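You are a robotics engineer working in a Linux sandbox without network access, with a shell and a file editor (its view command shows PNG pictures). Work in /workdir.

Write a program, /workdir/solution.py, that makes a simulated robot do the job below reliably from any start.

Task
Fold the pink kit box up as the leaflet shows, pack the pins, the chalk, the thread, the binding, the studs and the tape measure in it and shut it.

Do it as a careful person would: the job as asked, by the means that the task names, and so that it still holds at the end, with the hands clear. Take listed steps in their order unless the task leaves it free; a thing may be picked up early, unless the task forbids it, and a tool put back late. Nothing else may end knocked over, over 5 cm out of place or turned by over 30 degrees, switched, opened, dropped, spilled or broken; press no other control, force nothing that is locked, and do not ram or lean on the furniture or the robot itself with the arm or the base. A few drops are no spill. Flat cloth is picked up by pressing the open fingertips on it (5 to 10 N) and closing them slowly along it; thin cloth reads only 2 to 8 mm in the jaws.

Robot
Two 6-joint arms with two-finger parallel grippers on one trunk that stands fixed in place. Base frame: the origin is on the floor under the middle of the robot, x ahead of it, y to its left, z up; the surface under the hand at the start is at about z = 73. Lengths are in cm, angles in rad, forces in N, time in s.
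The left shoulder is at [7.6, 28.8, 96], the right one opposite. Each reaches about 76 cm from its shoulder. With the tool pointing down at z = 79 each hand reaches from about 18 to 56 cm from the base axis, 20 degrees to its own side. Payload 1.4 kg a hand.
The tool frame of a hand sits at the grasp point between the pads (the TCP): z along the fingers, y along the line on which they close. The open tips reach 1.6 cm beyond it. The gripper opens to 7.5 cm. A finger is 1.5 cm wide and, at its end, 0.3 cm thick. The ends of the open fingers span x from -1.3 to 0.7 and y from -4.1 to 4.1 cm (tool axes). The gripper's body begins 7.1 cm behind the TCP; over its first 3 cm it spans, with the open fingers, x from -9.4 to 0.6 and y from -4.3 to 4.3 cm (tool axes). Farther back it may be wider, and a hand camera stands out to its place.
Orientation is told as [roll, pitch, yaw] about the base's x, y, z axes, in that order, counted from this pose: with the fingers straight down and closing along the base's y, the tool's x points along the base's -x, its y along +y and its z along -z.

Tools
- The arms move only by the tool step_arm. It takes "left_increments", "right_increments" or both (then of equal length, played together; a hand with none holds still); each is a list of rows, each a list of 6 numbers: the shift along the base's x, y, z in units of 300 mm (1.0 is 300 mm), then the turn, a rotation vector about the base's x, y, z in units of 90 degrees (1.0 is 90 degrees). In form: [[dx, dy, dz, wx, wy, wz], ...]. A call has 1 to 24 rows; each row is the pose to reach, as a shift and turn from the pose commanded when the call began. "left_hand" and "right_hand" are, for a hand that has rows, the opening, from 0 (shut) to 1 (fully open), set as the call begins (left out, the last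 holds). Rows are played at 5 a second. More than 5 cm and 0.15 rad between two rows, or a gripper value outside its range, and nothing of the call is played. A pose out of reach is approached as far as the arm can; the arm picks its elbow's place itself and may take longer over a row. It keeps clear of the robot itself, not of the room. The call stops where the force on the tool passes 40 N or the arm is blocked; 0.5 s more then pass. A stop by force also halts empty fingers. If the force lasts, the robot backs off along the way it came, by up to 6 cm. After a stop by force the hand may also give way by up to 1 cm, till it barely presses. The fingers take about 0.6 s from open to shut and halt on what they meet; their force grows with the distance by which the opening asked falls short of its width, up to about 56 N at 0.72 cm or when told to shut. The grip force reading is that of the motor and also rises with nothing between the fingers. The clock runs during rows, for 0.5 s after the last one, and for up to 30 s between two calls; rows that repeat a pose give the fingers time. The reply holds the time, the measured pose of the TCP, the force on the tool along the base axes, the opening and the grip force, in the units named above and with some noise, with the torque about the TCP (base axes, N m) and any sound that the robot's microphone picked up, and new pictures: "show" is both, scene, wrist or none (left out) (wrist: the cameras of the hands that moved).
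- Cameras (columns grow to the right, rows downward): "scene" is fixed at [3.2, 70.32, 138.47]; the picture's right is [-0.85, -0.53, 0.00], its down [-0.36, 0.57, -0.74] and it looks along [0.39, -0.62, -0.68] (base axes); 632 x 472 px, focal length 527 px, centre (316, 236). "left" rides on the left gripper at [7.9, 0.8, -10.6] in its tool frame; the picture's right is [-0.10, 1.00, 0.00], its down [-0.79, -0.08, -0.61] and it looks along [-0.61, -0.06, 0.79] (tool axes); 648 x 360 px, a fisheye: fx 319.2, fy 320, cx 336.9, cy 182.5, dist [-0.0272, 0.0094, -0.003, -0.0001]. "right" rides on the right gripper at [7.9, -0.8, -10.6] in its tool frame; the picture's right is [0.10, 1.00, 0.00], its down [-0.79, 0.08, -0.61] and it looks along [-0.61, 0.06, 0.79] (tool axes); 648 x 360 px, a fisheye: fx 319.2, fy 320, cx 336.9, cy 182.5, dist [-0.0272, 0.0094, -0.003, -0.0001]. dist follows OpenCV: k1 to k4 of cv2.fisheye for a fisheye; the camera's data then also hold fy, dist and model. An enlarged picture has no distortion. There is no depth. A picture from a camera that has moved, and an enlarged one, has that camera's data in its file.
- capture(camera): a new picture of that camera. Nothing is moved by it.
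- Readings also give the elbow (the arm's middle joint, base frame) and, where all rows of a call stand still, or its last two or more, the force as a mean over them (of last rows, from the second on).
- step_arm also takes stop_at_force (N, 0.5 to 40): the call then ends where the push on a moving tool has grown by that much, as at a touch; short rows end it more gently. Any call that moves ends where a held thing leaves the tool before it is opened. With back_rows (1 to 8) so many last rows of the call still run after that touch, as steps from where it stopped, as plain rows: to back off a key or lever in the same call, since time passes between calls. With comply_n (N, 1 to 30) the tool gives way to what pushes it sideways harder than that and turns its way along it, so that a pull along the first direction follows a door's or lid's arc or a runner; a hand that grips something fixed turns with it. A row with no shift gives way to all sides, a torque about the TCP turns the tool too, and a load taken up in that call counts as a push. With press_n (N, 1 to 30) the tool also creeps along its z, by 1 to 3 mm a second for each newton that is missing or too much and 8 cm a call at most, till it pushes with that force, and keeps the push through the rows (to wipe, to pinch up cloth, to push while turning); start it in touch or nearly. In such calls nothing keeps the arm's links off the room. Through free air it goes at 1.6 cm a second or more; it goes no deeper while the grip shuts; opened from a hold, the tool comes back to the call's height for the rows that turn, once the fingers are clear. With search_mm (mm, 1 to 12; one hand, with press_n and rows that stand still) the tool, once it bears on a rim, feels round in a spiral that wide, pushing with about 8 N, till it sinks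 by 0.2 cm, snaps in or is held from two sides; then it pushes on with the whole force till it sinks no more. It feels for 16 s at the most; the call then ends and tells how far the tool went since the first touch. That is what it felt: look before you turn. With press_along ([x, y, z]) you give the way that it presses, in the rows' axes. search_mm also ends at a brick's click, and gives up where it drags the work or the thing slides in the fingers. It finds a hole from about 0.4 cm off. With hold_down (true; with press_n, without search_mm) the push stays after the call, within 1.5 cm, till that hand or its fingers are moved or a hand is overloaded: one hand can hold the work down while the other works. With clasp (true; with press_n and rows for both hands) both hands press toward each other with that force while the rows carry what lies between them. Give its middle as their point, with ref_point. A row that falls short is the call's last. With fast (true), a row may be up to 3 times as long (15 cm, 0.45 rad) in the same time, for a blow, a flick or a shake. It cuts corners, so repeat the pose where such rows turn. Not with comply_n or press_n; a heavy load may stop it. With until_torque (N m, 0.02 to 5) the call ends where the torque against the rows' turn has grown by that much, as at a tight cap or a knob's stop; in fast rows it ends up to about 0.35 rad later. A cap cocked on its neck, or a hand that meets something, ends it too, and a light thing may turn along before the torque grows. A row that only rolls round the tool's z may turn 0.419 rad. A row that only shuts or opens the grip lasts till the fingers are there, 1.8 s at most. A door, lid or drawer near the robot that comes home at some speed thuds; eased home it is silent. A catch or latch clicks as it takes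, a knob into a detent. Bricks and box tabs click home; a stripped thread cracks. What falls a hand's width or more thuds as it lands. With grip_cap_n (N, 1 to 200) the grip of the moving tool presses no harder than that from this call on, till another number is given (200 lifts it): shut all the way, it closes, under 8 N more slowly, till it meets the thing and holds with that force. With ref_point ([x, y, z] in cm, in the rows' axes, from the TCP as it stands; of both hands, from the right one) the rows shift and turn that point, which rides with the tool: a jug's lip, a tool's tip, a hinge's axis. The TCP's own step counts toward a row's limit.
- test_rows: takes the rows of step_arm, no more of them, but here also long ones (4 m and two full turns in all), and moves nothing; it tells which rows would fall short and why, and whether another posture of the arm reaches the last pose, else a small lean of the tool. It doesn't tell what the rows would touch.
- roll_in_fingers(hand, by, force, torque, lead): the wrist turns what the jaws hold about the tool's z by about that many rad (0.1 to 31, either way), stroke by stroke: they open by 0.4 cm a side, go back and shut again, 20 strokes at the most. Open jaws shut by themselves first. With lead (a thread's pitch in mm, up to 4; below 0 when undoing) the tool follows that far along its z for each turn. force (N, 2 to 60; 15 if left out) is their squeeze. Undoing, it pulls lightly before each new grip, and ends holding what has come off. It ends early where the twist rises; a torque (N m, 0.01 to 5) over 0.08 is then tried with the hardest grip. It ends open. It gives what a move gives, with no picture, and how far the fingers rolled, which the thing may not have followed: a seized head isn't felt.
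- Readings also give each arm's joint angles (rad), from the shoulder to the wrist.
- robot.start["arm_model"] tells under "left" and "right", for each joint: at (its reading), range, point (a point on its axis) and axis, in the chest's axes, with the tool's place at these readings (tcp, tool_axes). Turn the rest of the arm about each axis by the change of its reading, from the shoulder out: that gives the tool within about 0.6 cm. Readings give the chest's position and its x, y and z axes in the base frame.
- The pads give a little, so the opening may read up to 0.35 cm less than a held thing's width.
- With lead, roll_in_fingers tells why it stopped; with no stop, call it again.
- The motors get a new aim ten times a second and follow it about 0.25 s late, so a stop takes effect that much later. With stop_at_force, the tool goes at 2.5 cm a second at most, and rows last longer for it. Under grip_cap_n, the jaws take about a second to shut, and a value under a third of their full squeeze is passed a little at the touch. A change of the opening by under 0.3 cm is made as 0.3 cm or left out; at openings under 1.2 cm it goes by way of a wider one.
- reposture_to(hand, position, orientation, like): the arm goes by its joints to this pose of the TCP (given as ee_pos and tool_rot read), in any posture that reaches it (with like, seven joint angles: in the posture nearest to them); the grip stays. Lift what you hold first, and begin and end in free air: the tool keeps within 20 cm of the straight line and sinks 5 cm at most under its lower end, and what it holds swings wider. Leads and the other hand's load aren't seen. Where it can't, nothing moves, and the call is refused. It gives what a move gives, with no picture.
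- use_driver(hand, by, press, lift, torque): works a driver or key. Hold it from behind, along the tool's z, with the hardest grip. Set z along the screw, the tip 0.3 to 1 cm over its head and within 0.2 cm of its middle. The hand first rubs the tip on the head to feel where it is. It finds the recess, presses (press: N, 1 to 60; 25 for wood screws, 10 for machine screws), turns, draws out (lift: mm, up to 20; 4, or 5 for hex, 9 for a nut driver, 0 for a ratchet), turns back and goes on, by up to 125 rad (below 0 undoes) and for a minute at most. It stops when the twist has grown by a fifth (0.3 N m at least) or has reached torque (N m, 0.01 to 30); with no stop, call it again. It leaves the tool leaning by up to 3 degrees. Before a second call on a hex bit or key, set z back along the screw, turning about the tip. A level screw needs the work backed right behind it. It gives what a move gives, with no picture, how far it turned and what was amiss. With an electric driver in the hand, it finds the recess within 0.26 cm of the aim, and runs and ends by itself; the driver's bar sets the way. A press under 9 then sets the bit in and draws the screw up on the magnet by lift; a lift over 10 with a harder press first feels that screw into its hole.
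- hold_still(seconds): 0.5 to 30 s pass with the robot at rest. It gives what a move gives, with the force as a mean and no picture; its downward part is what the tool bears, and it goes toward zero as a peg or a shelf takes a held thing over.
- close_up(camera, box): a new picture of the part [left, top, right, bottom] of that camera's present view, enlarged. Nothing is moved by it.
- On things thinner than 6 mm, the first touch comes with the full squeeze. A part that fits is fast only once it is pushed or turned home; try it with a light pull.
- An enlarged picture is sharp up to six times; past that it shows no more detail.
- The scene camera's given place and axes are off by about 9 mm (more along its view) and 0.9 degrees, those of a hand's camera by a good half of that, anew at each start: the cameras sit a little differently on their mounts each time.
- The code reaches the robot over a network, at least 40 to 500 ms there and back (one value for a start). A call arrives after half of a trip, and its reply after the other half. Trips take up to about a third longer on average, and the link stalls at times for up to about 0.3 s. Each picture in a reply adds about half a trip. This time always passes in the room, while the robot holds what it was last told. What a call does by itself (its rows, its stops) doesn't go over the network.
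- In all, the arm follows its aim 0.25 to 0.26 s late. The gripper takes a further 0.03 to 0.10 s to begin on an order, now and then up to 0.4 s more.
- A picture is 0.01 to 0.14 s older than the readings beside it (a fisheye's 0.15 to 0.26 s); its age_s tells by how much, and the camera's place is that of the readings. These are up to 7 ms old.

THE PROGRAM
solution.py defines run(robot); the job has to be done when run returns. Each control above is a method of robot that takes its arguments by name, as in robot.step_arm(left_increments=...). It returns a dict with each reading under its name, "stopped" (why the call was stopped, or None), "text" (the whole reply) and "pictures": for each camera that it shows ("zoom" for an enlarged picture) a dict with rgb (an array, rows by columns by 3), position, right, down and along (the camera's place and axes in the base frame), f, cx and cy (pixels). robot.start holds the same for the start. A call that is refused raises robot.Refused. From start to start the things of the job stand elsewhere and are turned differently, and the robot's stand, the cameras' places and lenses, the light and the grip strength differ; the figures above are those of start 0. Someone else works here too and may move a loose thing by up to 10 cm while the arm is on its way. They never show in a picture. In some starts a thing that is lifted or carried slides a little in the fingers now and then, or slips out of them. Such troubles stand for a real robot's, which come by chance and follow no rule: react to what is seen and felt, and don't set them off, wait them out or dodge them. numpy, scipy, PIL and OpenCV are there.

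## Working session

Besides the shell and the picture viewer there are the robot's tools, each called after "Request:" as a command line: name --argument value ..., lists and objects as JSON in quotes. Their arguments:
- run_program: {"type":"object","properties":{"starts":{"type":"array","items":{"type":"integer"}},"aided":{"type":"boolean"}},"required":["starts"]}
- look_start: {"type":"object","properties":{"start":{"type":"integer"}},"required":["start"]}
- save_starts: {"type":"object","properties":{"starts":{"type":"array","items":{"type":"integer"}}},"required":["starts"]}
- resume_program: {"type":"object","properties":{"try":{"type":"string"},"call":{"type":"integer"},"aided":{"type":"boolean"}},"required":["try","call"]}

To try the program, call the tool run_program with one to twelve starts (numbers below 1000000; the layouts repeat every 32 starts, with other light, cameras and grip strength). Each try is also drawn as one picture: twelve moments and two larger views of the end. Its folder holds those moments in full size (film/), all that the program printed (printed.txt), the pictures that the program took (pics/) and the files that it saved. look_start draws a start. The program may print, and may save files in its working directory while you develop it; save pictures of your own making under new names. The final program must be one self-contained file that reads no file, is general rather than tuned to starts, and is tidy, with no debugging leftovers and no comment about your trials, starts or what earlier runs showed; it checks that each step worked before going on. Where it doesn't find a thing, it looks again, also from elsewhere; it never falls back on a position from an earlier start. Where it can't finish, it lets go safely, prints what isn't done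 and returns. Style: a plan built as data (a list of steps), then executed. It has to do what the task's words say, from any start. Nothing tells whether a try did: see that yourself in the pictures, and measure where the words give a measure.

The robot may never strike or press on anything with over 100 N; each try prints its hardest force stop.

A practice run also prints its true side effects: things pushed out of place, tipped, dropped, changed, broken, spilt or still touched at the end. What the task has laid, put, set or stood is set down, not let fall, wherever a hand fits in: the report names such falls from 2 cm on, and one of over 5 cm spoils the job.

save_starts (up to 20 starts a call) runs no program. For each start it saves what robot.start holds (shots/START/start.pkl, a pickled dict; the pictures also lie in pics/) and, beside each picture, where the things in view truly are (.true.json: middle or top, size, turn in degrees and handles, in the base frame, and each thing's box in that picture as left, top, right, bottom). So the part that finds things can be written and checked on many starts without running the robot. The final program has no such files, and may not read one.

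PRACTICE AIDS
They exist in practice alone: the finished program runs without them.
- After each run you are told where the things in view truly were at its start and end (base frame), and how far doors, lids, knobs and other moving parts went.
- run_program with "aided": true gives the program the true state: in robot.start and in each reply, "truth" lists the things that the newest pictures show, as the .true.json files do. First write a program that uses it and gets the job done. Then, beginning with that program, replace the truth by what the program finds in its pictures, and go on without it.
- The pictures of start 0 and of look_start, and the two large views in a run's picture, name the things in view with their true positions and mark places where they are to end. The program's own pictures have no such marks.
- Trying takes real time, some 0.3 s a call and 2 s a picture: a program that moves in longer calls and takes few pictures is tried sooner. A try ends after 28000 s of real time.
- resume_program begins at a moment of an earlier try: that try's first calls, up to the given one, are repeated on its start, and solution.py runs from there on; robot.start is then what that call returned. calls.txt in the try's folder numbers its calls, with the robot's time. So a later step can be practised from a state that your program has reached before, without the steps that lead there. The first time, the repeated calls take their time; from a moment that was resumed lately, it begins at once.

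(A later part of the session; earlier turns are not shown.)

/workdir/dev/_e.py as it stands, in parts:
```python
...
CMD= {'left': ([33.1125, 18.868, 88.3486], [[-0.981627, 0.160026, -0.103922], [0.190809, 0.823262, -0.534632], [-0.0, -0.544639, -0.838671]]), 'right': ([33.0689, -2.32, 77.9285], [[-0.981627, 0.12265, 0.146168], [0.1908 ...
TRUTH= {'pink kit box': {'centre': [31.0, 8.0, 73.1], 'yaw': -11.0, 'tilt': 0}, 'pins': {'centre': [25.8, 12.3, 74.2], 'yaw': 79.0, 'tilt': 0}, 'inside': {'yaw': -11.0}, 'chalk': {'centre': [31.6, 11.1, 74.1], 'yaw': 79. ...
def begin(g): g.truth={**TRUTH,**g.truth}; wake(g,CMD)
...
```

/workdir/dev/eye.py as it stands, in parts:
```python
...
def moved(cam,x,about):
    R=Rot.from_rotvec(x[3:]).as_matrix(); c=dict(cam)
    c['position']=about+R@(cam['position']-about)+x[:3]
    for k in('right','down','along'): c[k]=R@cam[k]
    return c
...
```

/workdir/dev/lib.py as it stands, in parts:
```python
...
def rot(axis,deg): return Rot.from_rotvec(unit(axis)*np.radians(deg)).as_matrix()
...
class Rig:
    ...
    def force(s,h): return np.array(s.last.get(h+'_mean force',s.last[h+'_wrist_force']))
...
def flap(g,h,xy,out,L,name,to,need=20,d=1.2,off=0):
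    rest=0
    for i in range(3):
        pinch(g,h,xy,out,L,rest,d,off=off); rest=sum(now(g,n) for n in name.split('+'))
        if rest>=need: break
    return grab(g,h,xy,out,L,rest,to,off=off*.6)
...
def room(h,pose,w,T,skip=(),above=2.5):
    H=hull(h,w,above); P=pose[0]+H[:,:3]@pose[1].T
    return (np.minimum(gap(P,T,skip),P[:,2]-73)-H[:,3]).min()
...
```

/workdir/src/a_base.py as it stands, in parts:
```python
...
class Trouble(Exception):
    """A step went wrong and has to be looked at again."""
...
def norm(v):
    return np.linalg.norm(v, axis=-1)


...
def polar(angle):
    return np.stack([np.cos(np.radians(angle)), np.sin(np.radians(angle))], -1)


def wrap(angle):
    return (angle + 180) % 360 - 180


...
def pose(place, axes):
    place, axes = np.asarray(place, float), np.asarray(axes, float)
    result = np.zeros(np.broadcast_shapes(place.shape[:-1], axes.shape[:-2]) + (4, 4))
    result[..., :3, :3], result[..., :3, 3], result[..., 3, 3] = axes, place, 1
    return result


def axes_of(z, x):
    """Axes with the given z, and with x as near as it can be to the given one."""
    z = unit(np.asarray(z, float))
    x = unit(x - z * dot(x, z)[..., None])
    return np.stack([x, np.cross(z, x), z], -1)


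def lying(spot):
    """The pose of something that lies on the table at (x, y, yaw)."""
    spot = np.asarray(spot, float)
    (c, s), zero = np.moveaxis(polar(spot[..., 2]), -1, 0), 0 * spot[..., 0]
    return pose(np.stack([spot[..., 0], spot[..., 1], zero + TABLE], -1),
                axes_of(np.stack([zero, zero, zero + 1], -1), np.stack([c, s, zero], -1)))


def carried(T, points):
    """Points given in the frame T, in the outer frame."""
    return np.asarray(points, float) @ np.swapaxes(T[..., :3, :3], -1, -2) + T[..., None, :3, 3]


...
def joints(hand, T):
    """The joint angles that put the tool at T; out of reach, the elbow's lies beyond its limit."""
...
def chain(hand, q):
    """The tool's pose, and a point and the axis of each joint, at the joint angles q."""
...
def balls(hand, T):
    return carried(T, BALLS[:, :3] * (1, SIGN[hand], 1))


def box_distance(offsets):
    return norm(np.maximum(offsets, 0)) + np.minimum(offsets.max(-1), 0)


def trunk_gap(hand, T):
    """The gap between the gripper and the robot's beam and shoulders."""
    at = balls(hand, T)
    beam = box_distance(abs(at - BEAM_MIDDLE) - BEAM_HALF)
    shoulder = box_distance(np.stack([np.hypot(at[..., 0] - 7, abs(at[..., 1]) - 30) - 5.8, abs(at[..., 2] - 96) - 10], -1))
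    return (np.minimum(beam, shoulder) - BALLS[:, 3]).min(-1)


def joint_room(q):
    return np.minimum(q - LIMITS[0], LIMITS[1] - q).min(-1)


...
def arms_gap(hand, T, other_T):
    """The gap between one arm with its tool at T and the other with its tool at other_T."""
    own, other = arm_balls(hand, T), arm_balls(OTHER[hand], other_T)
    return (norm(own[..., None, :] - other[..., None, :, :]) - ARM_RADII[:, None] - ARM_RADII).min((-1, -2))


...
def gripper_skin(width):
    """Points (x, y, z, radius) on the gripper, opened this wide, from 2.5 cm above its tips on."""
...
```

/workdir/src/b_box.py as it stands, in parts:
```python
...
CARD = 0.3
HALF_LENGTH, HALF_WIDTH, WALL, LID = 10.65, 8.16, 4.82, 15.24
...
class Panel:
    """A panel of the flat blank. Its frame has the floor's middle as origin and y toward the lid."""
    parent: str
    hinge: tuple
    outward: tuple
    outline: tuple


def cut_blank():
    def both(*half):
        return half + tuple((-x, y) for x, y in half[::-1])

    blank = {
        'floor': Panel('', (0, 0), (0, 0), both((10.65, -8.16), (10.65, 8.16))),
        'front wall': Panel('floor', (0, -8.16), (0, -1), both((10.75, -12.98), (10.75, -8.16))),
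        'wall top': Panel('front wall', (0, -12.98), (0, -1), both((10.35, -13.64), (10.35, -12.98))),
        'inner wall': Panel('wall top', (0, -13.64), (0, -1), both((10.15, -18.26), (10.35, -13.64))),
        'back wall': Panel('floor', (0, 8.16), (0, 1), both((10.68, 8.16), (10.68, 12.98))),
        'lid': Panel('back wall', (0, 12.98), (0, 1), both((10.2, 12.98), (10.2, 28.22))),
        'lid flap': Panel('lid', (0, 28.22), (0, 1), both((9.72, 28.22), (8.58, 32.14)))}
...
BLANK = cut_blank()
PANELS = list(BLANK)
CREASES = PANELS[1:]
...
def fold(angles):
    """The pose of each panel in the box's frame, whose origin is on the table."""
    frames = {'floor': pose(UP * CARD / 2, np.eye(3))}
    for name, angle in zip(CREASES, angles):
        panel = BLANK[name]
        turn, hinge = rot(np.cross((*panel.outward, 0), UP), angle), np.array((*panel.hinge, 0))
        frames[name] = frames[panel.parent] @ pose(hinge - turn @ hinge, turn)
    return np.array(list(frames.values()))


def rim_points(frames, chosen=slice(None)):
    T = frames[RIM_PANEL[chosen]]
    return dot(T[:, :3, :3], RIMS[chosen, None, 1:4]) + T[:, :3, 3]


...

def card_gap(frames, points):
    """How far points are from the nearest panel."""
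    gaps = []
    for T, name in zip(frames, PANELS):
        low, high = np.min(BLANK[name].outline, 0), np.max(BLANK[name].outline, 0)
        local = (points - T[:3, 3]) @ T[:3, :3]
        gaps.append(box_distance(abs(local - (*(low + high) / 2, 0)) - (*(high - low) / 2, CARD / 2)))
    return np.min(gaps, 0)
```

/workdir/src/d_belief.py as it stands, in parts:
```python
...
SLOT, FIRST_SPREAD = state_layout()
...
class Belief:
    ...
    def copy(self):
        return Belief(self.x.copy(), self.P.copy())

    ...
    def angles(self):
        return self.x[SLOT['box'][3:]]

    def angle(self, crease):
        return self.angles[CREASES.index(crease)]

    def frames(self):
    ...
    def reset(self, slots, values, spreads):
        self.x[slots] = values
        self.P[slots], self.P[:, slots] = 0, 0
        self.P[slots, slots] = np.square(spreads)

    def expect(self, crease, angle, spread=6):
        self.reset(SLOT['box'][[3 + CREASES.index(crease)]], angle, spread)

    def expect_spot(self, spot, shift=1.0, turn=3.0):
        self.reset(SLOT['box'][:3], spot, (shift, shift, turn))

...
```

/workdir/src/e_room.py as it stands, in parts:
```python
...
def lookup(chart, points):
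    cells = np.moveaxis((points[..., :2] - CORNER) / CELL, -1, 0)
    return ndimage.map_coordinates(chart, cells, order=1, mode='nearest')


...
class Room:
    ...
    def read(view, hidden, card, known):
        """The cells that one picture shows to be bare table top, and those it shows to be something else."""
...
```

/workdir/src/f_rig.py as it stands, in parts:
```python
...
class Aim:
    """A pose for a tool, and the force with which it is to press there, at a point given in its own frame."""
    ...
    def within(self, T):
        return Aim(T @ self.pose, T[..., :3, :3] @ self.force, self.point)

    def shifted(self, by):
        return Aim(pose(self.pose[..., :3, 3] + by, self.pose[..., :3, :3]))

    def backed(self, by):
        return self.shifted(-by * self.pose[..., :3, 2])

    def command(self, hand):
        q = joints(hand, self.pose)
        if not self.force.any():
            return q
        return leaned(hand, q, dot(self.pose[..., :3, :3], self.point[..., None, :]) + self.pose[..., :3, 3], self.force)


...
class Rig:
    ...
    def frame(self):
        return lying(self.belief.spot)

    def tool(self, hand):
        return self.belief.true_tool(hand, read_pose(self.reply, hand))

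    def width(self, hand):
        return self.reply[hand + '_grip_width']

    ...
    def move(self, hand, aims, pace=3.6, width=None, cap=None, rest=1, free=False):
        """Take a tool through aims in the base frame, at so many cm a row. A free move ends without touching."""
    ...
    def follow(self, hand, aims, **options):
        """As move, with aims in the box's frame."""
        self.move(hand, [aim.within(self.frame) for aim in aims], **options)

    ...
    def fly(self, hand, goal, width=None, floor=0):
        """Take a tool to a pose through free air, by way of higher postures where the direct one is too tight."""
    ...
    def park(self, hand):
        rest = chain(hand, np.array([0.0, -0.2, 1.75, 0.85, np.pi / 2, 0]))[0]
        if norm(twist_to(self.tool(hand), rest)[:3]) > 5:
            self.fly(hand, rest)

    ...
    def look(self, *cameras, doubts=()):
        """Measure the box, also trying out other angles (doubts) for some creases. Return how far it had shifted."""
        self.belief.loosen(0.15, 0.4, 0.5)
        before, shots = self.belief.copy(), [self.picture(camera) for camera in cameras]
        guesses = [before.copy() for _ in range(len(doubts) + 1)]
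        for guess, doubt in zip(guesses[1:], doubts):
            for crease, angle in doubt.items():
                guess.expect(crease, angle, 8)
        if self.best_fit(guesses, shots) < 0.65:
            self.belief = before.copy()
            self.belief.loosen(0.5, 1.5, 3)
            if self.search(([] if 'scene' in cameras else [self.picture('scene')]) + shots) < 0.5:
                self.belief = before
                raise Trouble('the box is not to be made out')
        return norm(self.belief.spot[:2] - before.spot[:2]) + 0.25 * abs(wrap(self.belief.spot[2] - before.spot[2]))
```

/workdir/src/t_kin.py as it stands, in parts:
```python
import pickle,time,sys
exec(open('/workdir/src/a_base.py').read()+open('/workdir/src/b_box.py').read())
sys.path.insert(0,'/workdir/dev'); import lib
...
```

View /tmp/a.png

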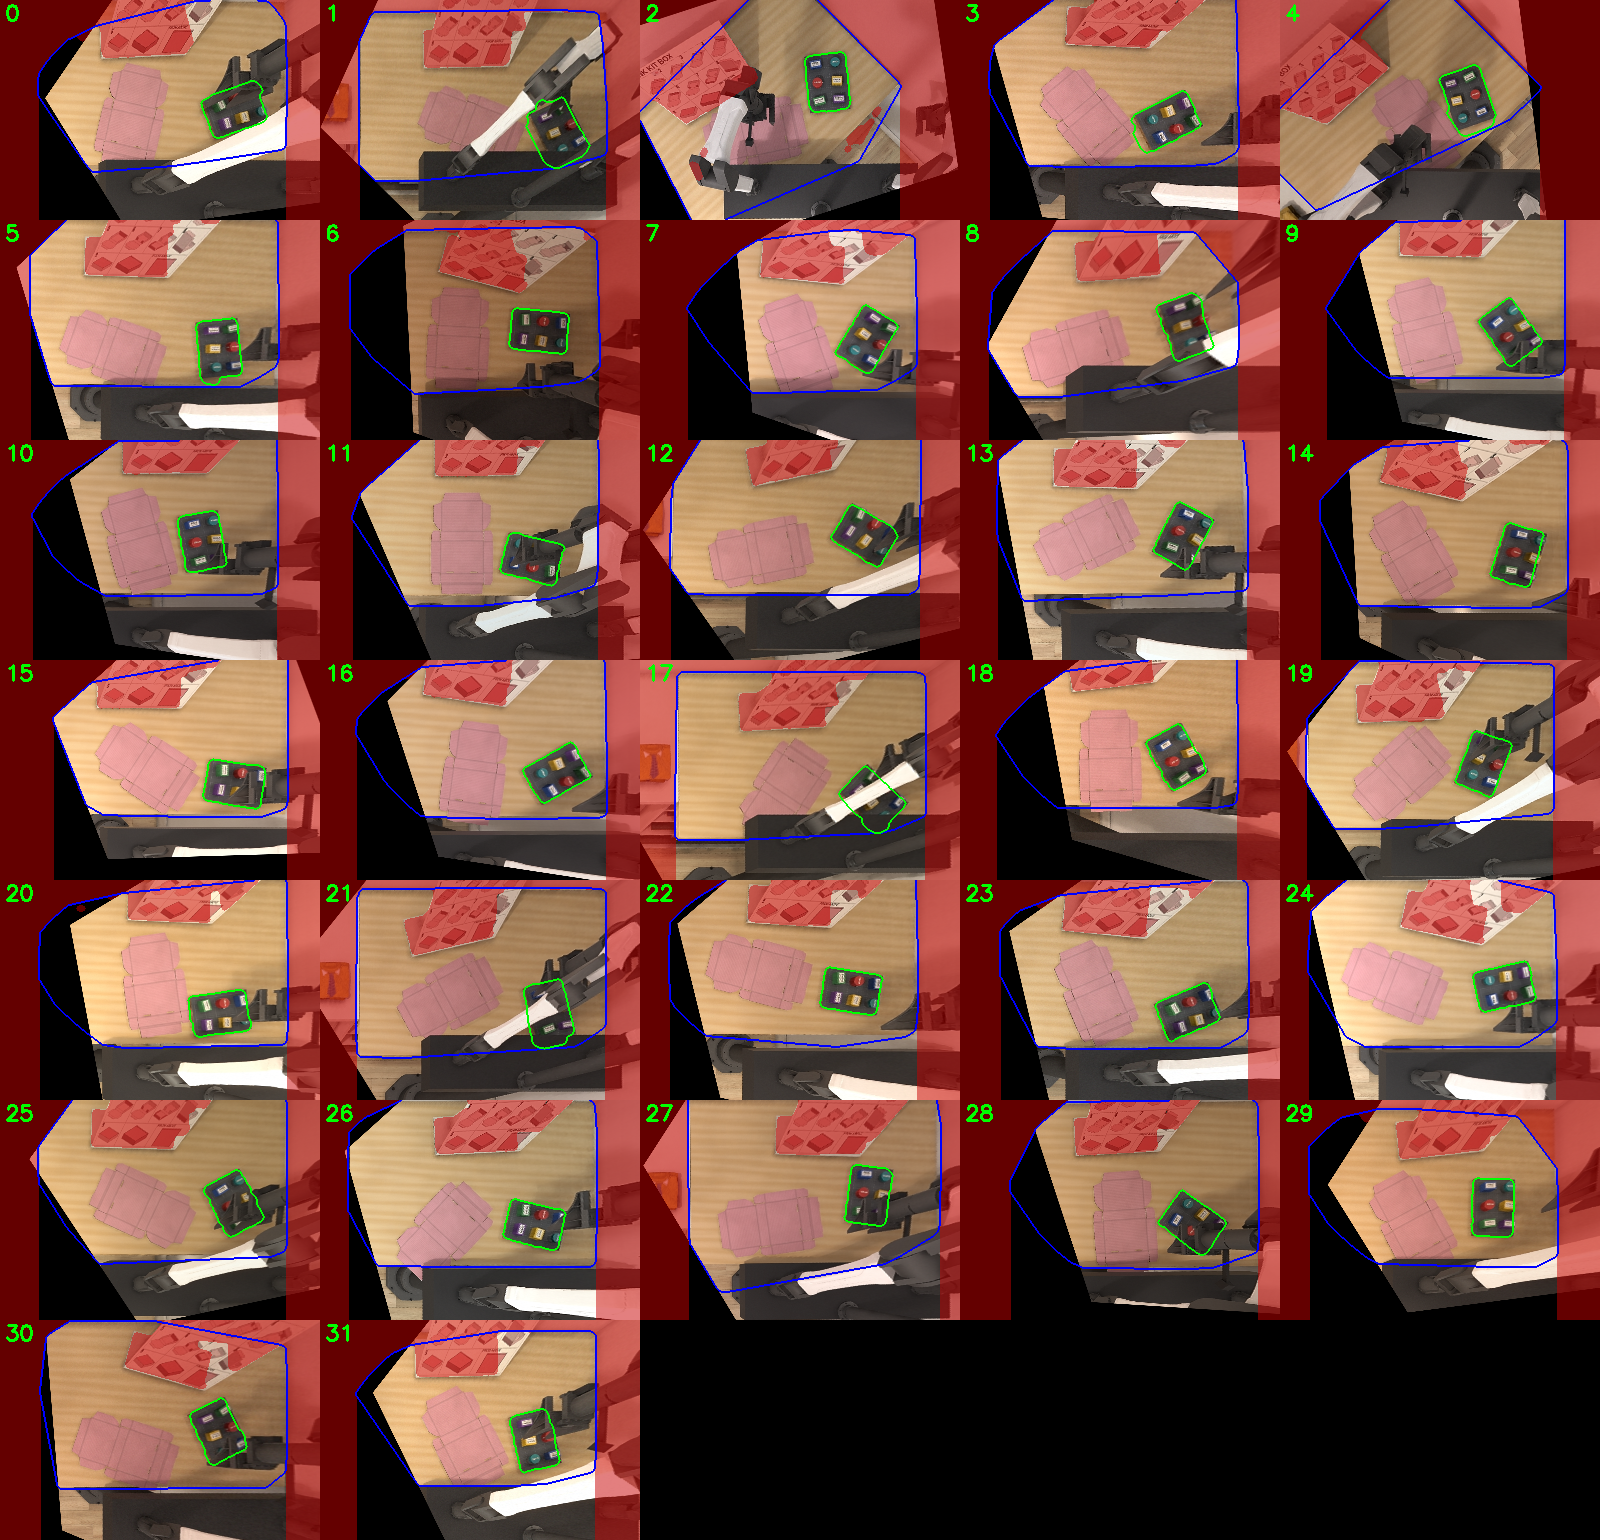

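```bash
cd /workdir/src && python3 - <<'EOF'
import re
s=open('b_box.py').read()
s=s.replace('''    outline: tuple


def cut_blank''','''    outline: tuple

    @property
    def length(self):
        return ((np.array(self.outline) - self.hinge) @ self.outward).max()

    @property
    def breadth(self):
        """Half the length of the edge that lies opposite the hinge."""
        corners = np.array(self.outline) - self.hinge
        return abs(corners[corners @ self.outward > self.length - 0.01] @ self.outward[::-1]).min()


def cut_blank''')
s=s.replace('''    for name, angle in zip(CREASES, angles):
        panel = BLANK[name]
        turn, hinge = rot(np.cross((*panel.outward, 0), UP), angle), np.array((*panel.hinge, 0))''','''    for name in CREASES:
        panel = BLANK[name]
        turn, hinge = rot(np.cross((*panel.outward, 0), UP), angles[name]), np.array((*panel.hinge, 0))''')
s=s[:s.index('def card_gap')]+'''def card_gap(frames, points, skip=()):
    """How far points are from the nearest panel."""
    gaps = []
    for T, name in zip(frames, PANELS):
        if name not in skip:
            low, high = np.min(BLANK[name].outline, 0), np.max(BLANK[name].outline, 0)
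            local = (points - T[:3, 3]) @ T[:3, :3]
            gaps.append(box_distance(abs(local - (*(low + high) / 2, 0)) - (*(high - low) / 2, CARD / 2)))
    return np.min(gaps, 0)


def body_gap(poses, angles, width, skip=()):
    """The gap between the gripper's body, at poses in the box's frame, and the table or the box folded like this."""
    skin = gripper_skin(width)
    points = carried(poses, skin[:, :3])
    return (np.minimum(card_gap(fold(angles), points, skip), points[..., 2]) - skin[:, 3]).min(-1)


def rise(angles, crease):
    """The angle between the table and a panel, counting the creases between it and the floor."""
    return angles[crease] + rise(angles, BLANK[crease].parent) if crease in angles else 0
'''
open('b_box.py','w').write(s)
s=open('d_belief.py').read()
s=s.replace('''        return self.x[SLOT['box'][3:]]

    def angle(self, crease):
        return self.angles[CREASES.index(crease)]
''','''        return dict(zip(CREASES, self.x[SLOT['box'][3:]]))
''')
s=s.replace('''    def expect(self, crease, angle, spread=6):
        self.reset(SLOT['box'][[3 + CREASES.index(crease)]], angle, spread)
''','''    def expect(self, angles, spread=6):
        self.reset(SLOT['box'][[3 + CREASES.index(crease) for crease in angles]], list(angles.values()), spread)
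''')
open('d_belief.py','w').write(s)
s=open('f_rig.py').read()
s=s.replace('''            for crease, angle in doubt.items():
                guess.expect(crease, angle, 8)
''','''            guess.expect(doubt, 8)
''')
open('f_rig.py','w').write(s)
EOF
cat > g_site.py <<'EOF'


# ---------------------------------------------------------------- hands on the card

@dataclass(frozen=True)
class Section:
    """An upright plane across a crease, in the box's frame: u runs outward from the origin, v up from the table.

    The jaws close within this plane, the camera is on one side of it, and the tool may be pitched out of it.
    """
    origin: tuple
    outward: tuple
    facing: int = 1
    pitch: float = 0

    @classmethod
    def across(cls, crease, facing, pitch=0, along=0.0):
        """At a crease of the flat blank, shifted along it toward the camera's side."""
        panel = BLANK[crease]
        return cls(tuple(panel.hinge + along * facing * np.array(panel.outward)[::-1] * (-1, 1)), panel.outward, facing, pitch)

    def vector(self, uv):
        return np.array((*self.outward, 0.0)) * uv[0] + UP * uv[1]

    def tip(self, uv, tilt, off=0.0, force=(0, 0), bearing=None):
        """The wrist tilted outward, and at uv the point between the fingertips, or that off cm farther out.

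        The force acts there too, unless bearing says how far out it does.
        """
        axes = axes_of(self.vector(-polar(90 - tilt)), self.facing * np.cross(UP, self.vector((1, 0)))) @ rot(Y, self.pitch)
        place = (*self.origin, 0) + self.vector(uv - off * polar(-tilt)) - TIP * axes[:, 2]
        outer = axes[:, 1] @ self.vector(polar(-tilt))
        return Aim(pose(place, axes), self.vector(force), np.array([0, outer * (off if bearing is None else bearing), TIP]))

    def grip(self, angle, radius, press=0):
        """Holding by its faces a flap that stands at this angle, and pressing its crease onto the table."""
        aim = self.tip((0, CARD / 2) + radius * polar(angle), 90 - angle, force=(0, -press))
        return replace(aim, point=((*self.origin, 0) - aim.pose[:3, 3]) @ aim.pose[:3, :3])


def stacked(aims):
    return np.array([aim.pose for aim in aims])


@dataclass(frozen=True)
class Grasp:
    """The left hand taking a flap of this length, at rest at this angle, by its faces."""
    section: Section
    length: float
    rest: float

    @property
    def tilt(self):
        return float(np.clip(66 - self.rest, 0, 40))

    @property
    def overlap(self):
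        lowest = 0.45 + 0.75 * abs(np.sin(np.radians(self.section.pitch)))
        return min(2.2, (self.length * polar(self.rest)[1] - lowest) / polar(self.tilt)[0])

    @property
    def radius(self):
        return self.length - self.overlap - 0.3 * min(1, abs(90 - self.tilt - self.rest) / 28)

    def scoop(self, out, width=3.3):
        """The outer finger reaching under the flap's edge, so far out from it."""
        tip = self.length * polar(self.rest) - self.overlap * polar(90 - self.tilt) + (0.15 + out, 0)
        return self.section.tip(tip, self.tilt, width / 2)

    def at(self, angle, press=0):
        return self.section.grip(angle, self.radius, press)

    def above(self):
        return self.scoop(1.1).backed(6)

    def aims(self):
        return [self.above(), self.scoop(1.1), self.at(90 - self.tilt, 4)]

    def take(self, rig):
        """From above, close the jaws on the flap."""
        rig.follow('left', [self.scoop(1.1).backed(3)], pace=1.5, width=3.3, free=True)
        rig.follow('left', [self.scoop(1.1), self.scoop(0.1)], pace=0.7)
        rig.follow('left', [self.scoop(0.1, 1.5)], width=1.5, cap=40)
        rig.follow('left', [self.at(90 - self.tilt)], pace=0.6, width=0, rest=4)
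        if not 0.05 < rig.width('left') < 0.7:
            raise Trouble('the flap is not between the jaws')

    def swing(self, rig, start, end):
        rig.follow('left', [self.at(angle, 5) for angle in np.linspace(start, end, int(abs(end - start) / 6) + 2)])

    def let_go(self, rig, angle, rest):
        """Open as far as the flap springs back from this angle, and draw off it."""
        rig.follow('left', [self.at(angle)], pace=0.8)
        rig.grip('left', max(3, 2 * self.length * abs(polar(angle - rest)[1]) + 1.2), rest=3)
        rig.follow('left', [self.at(angle).backed(6)], pace=2, rest=2)


PITCHES = 0, 10, -10, 20, -20, 30, -30


# ---------------------------------------------------------------- where to work

EASY, FIT = 2.0, 0.7


@dataclass(frozen=True)
class Way:
    """A way to do a step: its choice, the aims in the box's frame that the hands must reach, and its drawback.

    With points to hold, the right hand presses the box down at one of them, in a stance found for the purpose.
    """
    choice: object
    left: list = ()
    right: list = ()
    drawback: float = 0
    hold: list = ()
    stance: Aim = None


class Site(Rig):
    """The rig, with the means to judge where the box should lie and to bring it there."""

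    def ease(self, hand, aim):
        """How comfortably an arm takes up each of a stack of aims; below 0 it cannot."""
        offsets = self.belief.x[SLOT[hand][:6]]
        ease = 10 * joint_room(joints(hand, aim.pose) - offsets)
        near = ease > 0
        aim = replace(aim, pose=aim.pose[near], force=np.broadcast_to(aim.force, (len(near), 3))[near])
        limits = [ease[near], trunk_gap(hand, aim.pose) - 0.8, self.room.gap(balls(hand, aim.pose), BALLS[:, 3]) + 1]
        if aim.force.any():
            q = aim.command(hand) - offsets
            limits += [10 * joint_room(q) + 0.7, trunk_gap(hand, chain(hand, q)[0]) + 0.2]
        ease[near] = np.min(limits, 0)
        return ease

    def rate(self, way, frames, bar=0):
        """The least ease along a way, for the box lying at each of the frames; exact only where above the bar."""
        rating = np.full(len(frames), EASY)
        if len(way.hold):
            rating = np.minimum(rating, (68 - norm((carried(frames, way.hold) - SHOULDER['right'])[..., :2]).min(-1)) / 4)
        for hand in HANDS:
            for aim in getattr(way, hand)[::-1]:
                alive = rating > bar
                if alive.any():
                    rating[alive] = np.minimum(rating[alive], self.ease(hand, aim.within(frames[alive])))
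        return rating

    def rate_best(self, ways, frames):
        """For each of the frames, the rating of the best of these ways, less its drawback; 0 if none will do."""
        best = np.zeros(len(frames))
        for way in ways:
            best = np.maximum(best, (1 - way.drawback) * self.rate(way, frames, best / (1 - way.drawback)))
        return best

    def find_stance(self, way, angles, frame):
        """How well the right hand can hold the box down clear of the card and the left arm, and the aim for it."""
        which, swing, tilt, roll = np.array(list(product(range(len(way.hold)), range(-60, 61, 20), range(10, 60, 9),
                                                         range(-120, 121, 30)))).T
        tips = carried(frame, way.hold)[which]
        ahead = tips - SHOULDER['right']
        ahead = np.c_[polar(np.degrees(np.arctan2(ahead[:, 1], ahead[:, 0])) + swing), 0 * swing]
        axes = axes_of(ahead * polar(tilt)[:, 1:] - UP * polar(tilt)[:, :1], -ahead) @ rot(UP, roll[:, None])
        aim = Aim(pose(tips - TIP * axes[..., 2], axes), -14 * UP)
        rating = np.minimum(self.ease('right', aim), self.ease('right', aim.shifted(8 * UP)))
        alive = np.flatnonzero(rating > 0)
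        poses = np.linalg.inv(frame) @ aim.pose
        rating[alive] = np.minimum(rating[alive], 1.3 * (body_gap(poses[alive], angles, 0) - 0.5))
        for left in way.left:
            alive = np.flatnonzero(rating > 0)
            pressing = chain('right', replace(aim, pose=aim.pose[alive]).command('right'))[0]
            gaps = arms_gap('right', np.array([aim.pose[alive], pressing]), frame @ left.pose).min(0)
            rating[alive] = np.minimum(rating[alive], (gaps - 4.5) / 2)
        best = np.argmax(np.minimum(rating, 1.3) - tilt / 200 - 0.03 * which)
        return rating[best], Aim(poses[best])

    def choose(self, ways, frame):
        """The best of these ways for the box lying there, and its rating."""
        rated = [((1 - way.drawback) * self.rate(way, frame[None])[0], way) for way in ways]
        best = 0, None
        for rating, way in sorted(rated, key=lambda pair: -pair[0])[:3]:
            if rating > best[0] and len(way.hold):
                ease, stance = self.find_stance(way, self.belief.angles, frame)
                rating, way = min(rating, ease), replace(way, stance=stance)
            if rating > best[0]:
                best = rating, way
        return best

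    def leeway(self, frames):
        """For the box at each of the frames: its gap to the surroundings, or its want of support."""
        rim = rim_points(fold(self.belief.angles))
        hull = cv2.convexHull(rim[:, :2].astype(np.float32))[:, 0]
        points = carried(frames, np.r_[rim[::20], np.c_[hull, 0 * hull[:, 0]]])
        gap = np.minimum(lookup(np.minimum(self.room.to_board, self.room.to_tall), points), norm(points[..., :2]) - 14).min(-1)
        floor = carried(frames, [(0, 0, 0), *[(*corner, 0) for corner in BLANK['floor'].outline]])
        support = lookup(self.room.to_edge, floor) - (7, -3, -3, -3, -3)
        return np.minimum(gap, support.min(-1))

    def approach(self, hand, aim, width, way):
        """Fly to an aim over the box and look from there; follow the box if it has moved."""
        for _ in range(3):
            self.fly(hand, aim.within(self.frame).pose, width, floor=3)
            shift = self.look(hand)
            if shift > 1 and self.rate(way, self.frame[None])[0] <= 0:
                raise Trouble('the box has moved out of reach')
            if shift < 2:
                return
        raise Trouble('the box does not lie still')

    def hold_down(self, way, force):
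        """Press the box onto the table with the right hand's shut fingers."""
        self.make_room('right', way.stance.shifted(8 * UP))
        self.approach('right', way.stance.shifted(8 * UP), 0, way)
        self.follow('right', [way.stance.shifted(1.4 * UP)], pace=2, free=True)
        self.follow('right', [way.stance, replace(way.stance, force=-force * UP)], pace=0.5)

    def lift_holder(self, way):
        self.follow('right', [way.stance, way.stance.shifted(8 * UP)], pace=2)

    def make_room(self, hand, aim):
        """Park the other arm if it is near where this one is going."""
        if arms_gap(hand, aim.within(self.frame).pose, self.tool(OTHER[hand])) < 14:
            self.park(OTHER[hand])

    def handles(self):
        """The ways to move the box: by a side that stands up, or else by the fingertips pressed on its floor."""
        angles, ways = self.belief.angles, []
        for side, facing, pitch in product(('left side', 'right side'), (1, -1), PITCHES):
            grasp = Grasp(Section.across(side, facing, pitch, 1), WALL, angles[side])
            if grasp.rest > LIFTED and body_gap(grasp.at(90).pose, angles, CARD, [side]) > 0.6:
                ways.append(Way((side, grasp), [grasp.at(90).backed(6), grasp.at(90)], drawback=abs(pitch) / 100))
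        drags = [Section((0, y), tuple(polar(turn))).tip((0, CARD), 0, force=(0, -9)) for y in (-5, 5) for turn in range(0, 360, 90)]
        return ways or [Way(None, [drag.shifted(7 * UP), drag]) for drag in drags]

    def routes(self, handles):
        """A grid of free spots, and the cheapest route to each: nodes count the spots unheld, then held by each handle."""
        here = self.belief.spot
        offsets = np.stack(np.meshgrid(np.arange(-40, 41, 2), np.arange(-60, 61, 2), np.arange(-180, 180, 6), indexing='ij'), -1)
        spots, away = here + offsets, norm(offsets * (1, 1, 0.4))
        inside = (away == 0) | (spots[..., 0] > 18) & (norm(spots[..., :2] - SHOULDER['left'][:2]) < 66)
        leeway = np.full(inside.shape, -np.inf)
        leeway[inside] = self.leeway(lying(spots[inside]))
        free = leeway > np.minimum(1.0, leeway[away == 0] - 0.8 + 0.15 * away)
        index = np.where(free, np.cumsum(free).reshape(free.shape) - 1, -1)
        spots, leeway, frames, count, start = spots[free], leeway[free], lying(spots[free]), free.sum(), index[away == 0][0]

        moves = [m for m in product((-1, 0, 1), repeat=3) if m > (0, 0, 0) and (handles[0].choice or not m[2])]
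        padded = np.pad(np.pad(index, ((1, 1), (1, 1), (0, 0)), constant_values=-1), ((0, 0), (0, 0), (1, 1)), 'wrap')
        pairs = [np.c_[np.arange(count), np.roll(padded, np.negative(m), (0, 1, 2))[1:-1, 1:-1, 1:-1][free],
                       np.full(count, round(10 * norm(np.array(m) * (2, 2, 1.5))))] for m in moves]
        a, b, length = np.concatenate([pair[pair[:, 1] >= 0] for pair in pairs]).T
        links = []
        for layer, way in enumerate(handles, 1):
            ease = self.rate(way, frames)
            strain = 1 + 2 * way.drawback + 2 * np.maximum(0, 2.5 - leeway) + np.maximum(0, 1.5 - ease)
            ok, stops = (ease[a] > 0.4) & (ease[b] > 0.4), np.flatnonzero(ease > 0.4)
            if way.choice and self.rate(Way(None, way.choice[1].aims()), frames[[start]])[0] < 0.2:
                stops = stops[stops != start]
            links += [(a[ok] + layer * count, b[ok] + layer * count, length[ok] / 40 * (strain[a[ok]] + strain[b[ok]])),
                      (stops, stops + layer * count, np.full(len(stops), 30.0))]
        a, b, length = map(np.concatenate, zip(*links))
        graph = sparse.coo_matrix((length, (a, b)), ((len(handles) + 1) * count,) * 2).tocsr()
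        cost, came = dijkstra(graph, False, start, return_predecessors=True)
        return spots, cost[:count] + 8 * np.maximum(0, 3 - leeway), came

    def best_spot(self, spots, cost, steps):
        """Which spot suits the first of these steps, and as many of the next as may be, for the least effort."""
        frames, angles = lying(spots), self.belief.angles
        ways, alive = steps[0].ways(self, angles), np.flatnonzero(np.isfinite(cost))
        worth = np.full(len(spots), -np.inf)
        worth[alive] = -cost[alive]
        for k, step in enumerate(steps[:6]):
            rating = self.rate_best(step.ways(self, angles), frames[alive])
            worth[alive] += np.interp(rating, (0, FIT, EASY), (0, 70, 90)) if k else np.interp(rating, (0, FIT, EASY), (-600, 0, 90))
            worth[alive[rating <= 0]] -= 0 if k else np.inf
            alive, angles = alive[rating > 0.5 * FIT], {**angles, **step.outcome}
        best = -np.inf, None
        for _ in range(25):
            spot = worth.argmax()
            if worth[spot] <= best[0]:
                break
            shortfall = self.rate_best(ways, frames[[spot]])[0] - self.choose(ways, frames[spot])[0]
            if shortfall < self.rate_best(ways, frames[[spot]])[0] and worth[spot] - 150 * shortfall > best[0]:
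                best = worth[spot] - 150 * shortfall, spot
            worth[norm(np.c_[spots[:, :2] - spots[spot, :2], wrap(spots[:, 2] - spots[spot, 2]) / 3]) < 5] = -np.inf
        if best[1] is None:
            raise Trouble('there is no place at which both hands can do it')
        return best[1]

    def first_leg(self, steps):
        """The handle and the spots for the first part of the way to a better place, or nothing if there is none."""
        handles = self.handles()
        spots, cost, came = self.routes(handles)
        nodes = [self.best_spot(spots, cost, steps)]
        while came[nodes[-1]] >= 0:
            nodes.append(came[nodes[-1]])
        layers, places = np.divmod(nodes[-2::-1], len(spots))
        if len(layers):
            path = spots[places[:layers.argmin()]]
            path[:, 2] = np.unwrap(path[:, 2], period=360)
            path[1:-1] = (path[:-2] + path[1:-1] + path[2:]) / 3
            return handles[layers[0] - 1], path

    def slide(self, handle, path):
        """Slide the box over the table through these spots."""
        self.park('right')
        planned = self.belief.spot.copy()
        side, grasp = handle.choice or (None, None)
        self.approach('left', grasp.above() if grasp else handle.left[0], 3.3 if grasp else 6, handle)
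        shift = self.belief.spot - planned
        if norm(shift * (1, 1, 0.3)) > 2:
            return
        frames = lying(path + np.linspace(1, 0, len(path))[:, None] * shift)
        if grasp:
            grasp = replace(grasp, rest=self.belief.angles[side])
            grasp.take(self)
            grasp.swing(self, 90 - grasp.tilt, 90)
            self.move('left', [grasp.at(90, 0.5).within(T) for T in frames], pace=2)
            self.belief.expect_spot(path[-1])
            self.belief.expect({side: max(grasp.rest, 50)}, 4)
            grasp.let_go(self, 90, self.belief.angles[side])
        else:
            above, drag = handle.left
            self.follow('left', [drag.shifted(1.2 * UP), drag.shifted(0), drag], pace=0.5)
            self.move('left', [drag.within(T) for T in frames], pace=1)
            self.belief.expect_spot(path[-1], 2)
            self.follow('left', [drag.shifted(0), above], pace=1.5)
        self.look('left', 'scene')

    def prepare(self, steps):
        """Bring the box to where the first of these steps can be done, and return the way to do it."""
        for _ in range(7):
            rating, way = self.choose(steps[0].ways(self, self.belief.angles), self.frame)
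            leg = rating < FIT and self.first_leg(steps)
            if not leg:
                break
            self.slide(*leg)
        if way is None:
            raise Trouble('the box does not lie where it can be worked on')
        return way
EOF
sed -i 's/^EASY, FIT = 2.0, 0.7/EASY, FIT = 2.0, 0.7\nLIFTED = 17/' g_site.py
```

```text
(no output)
```

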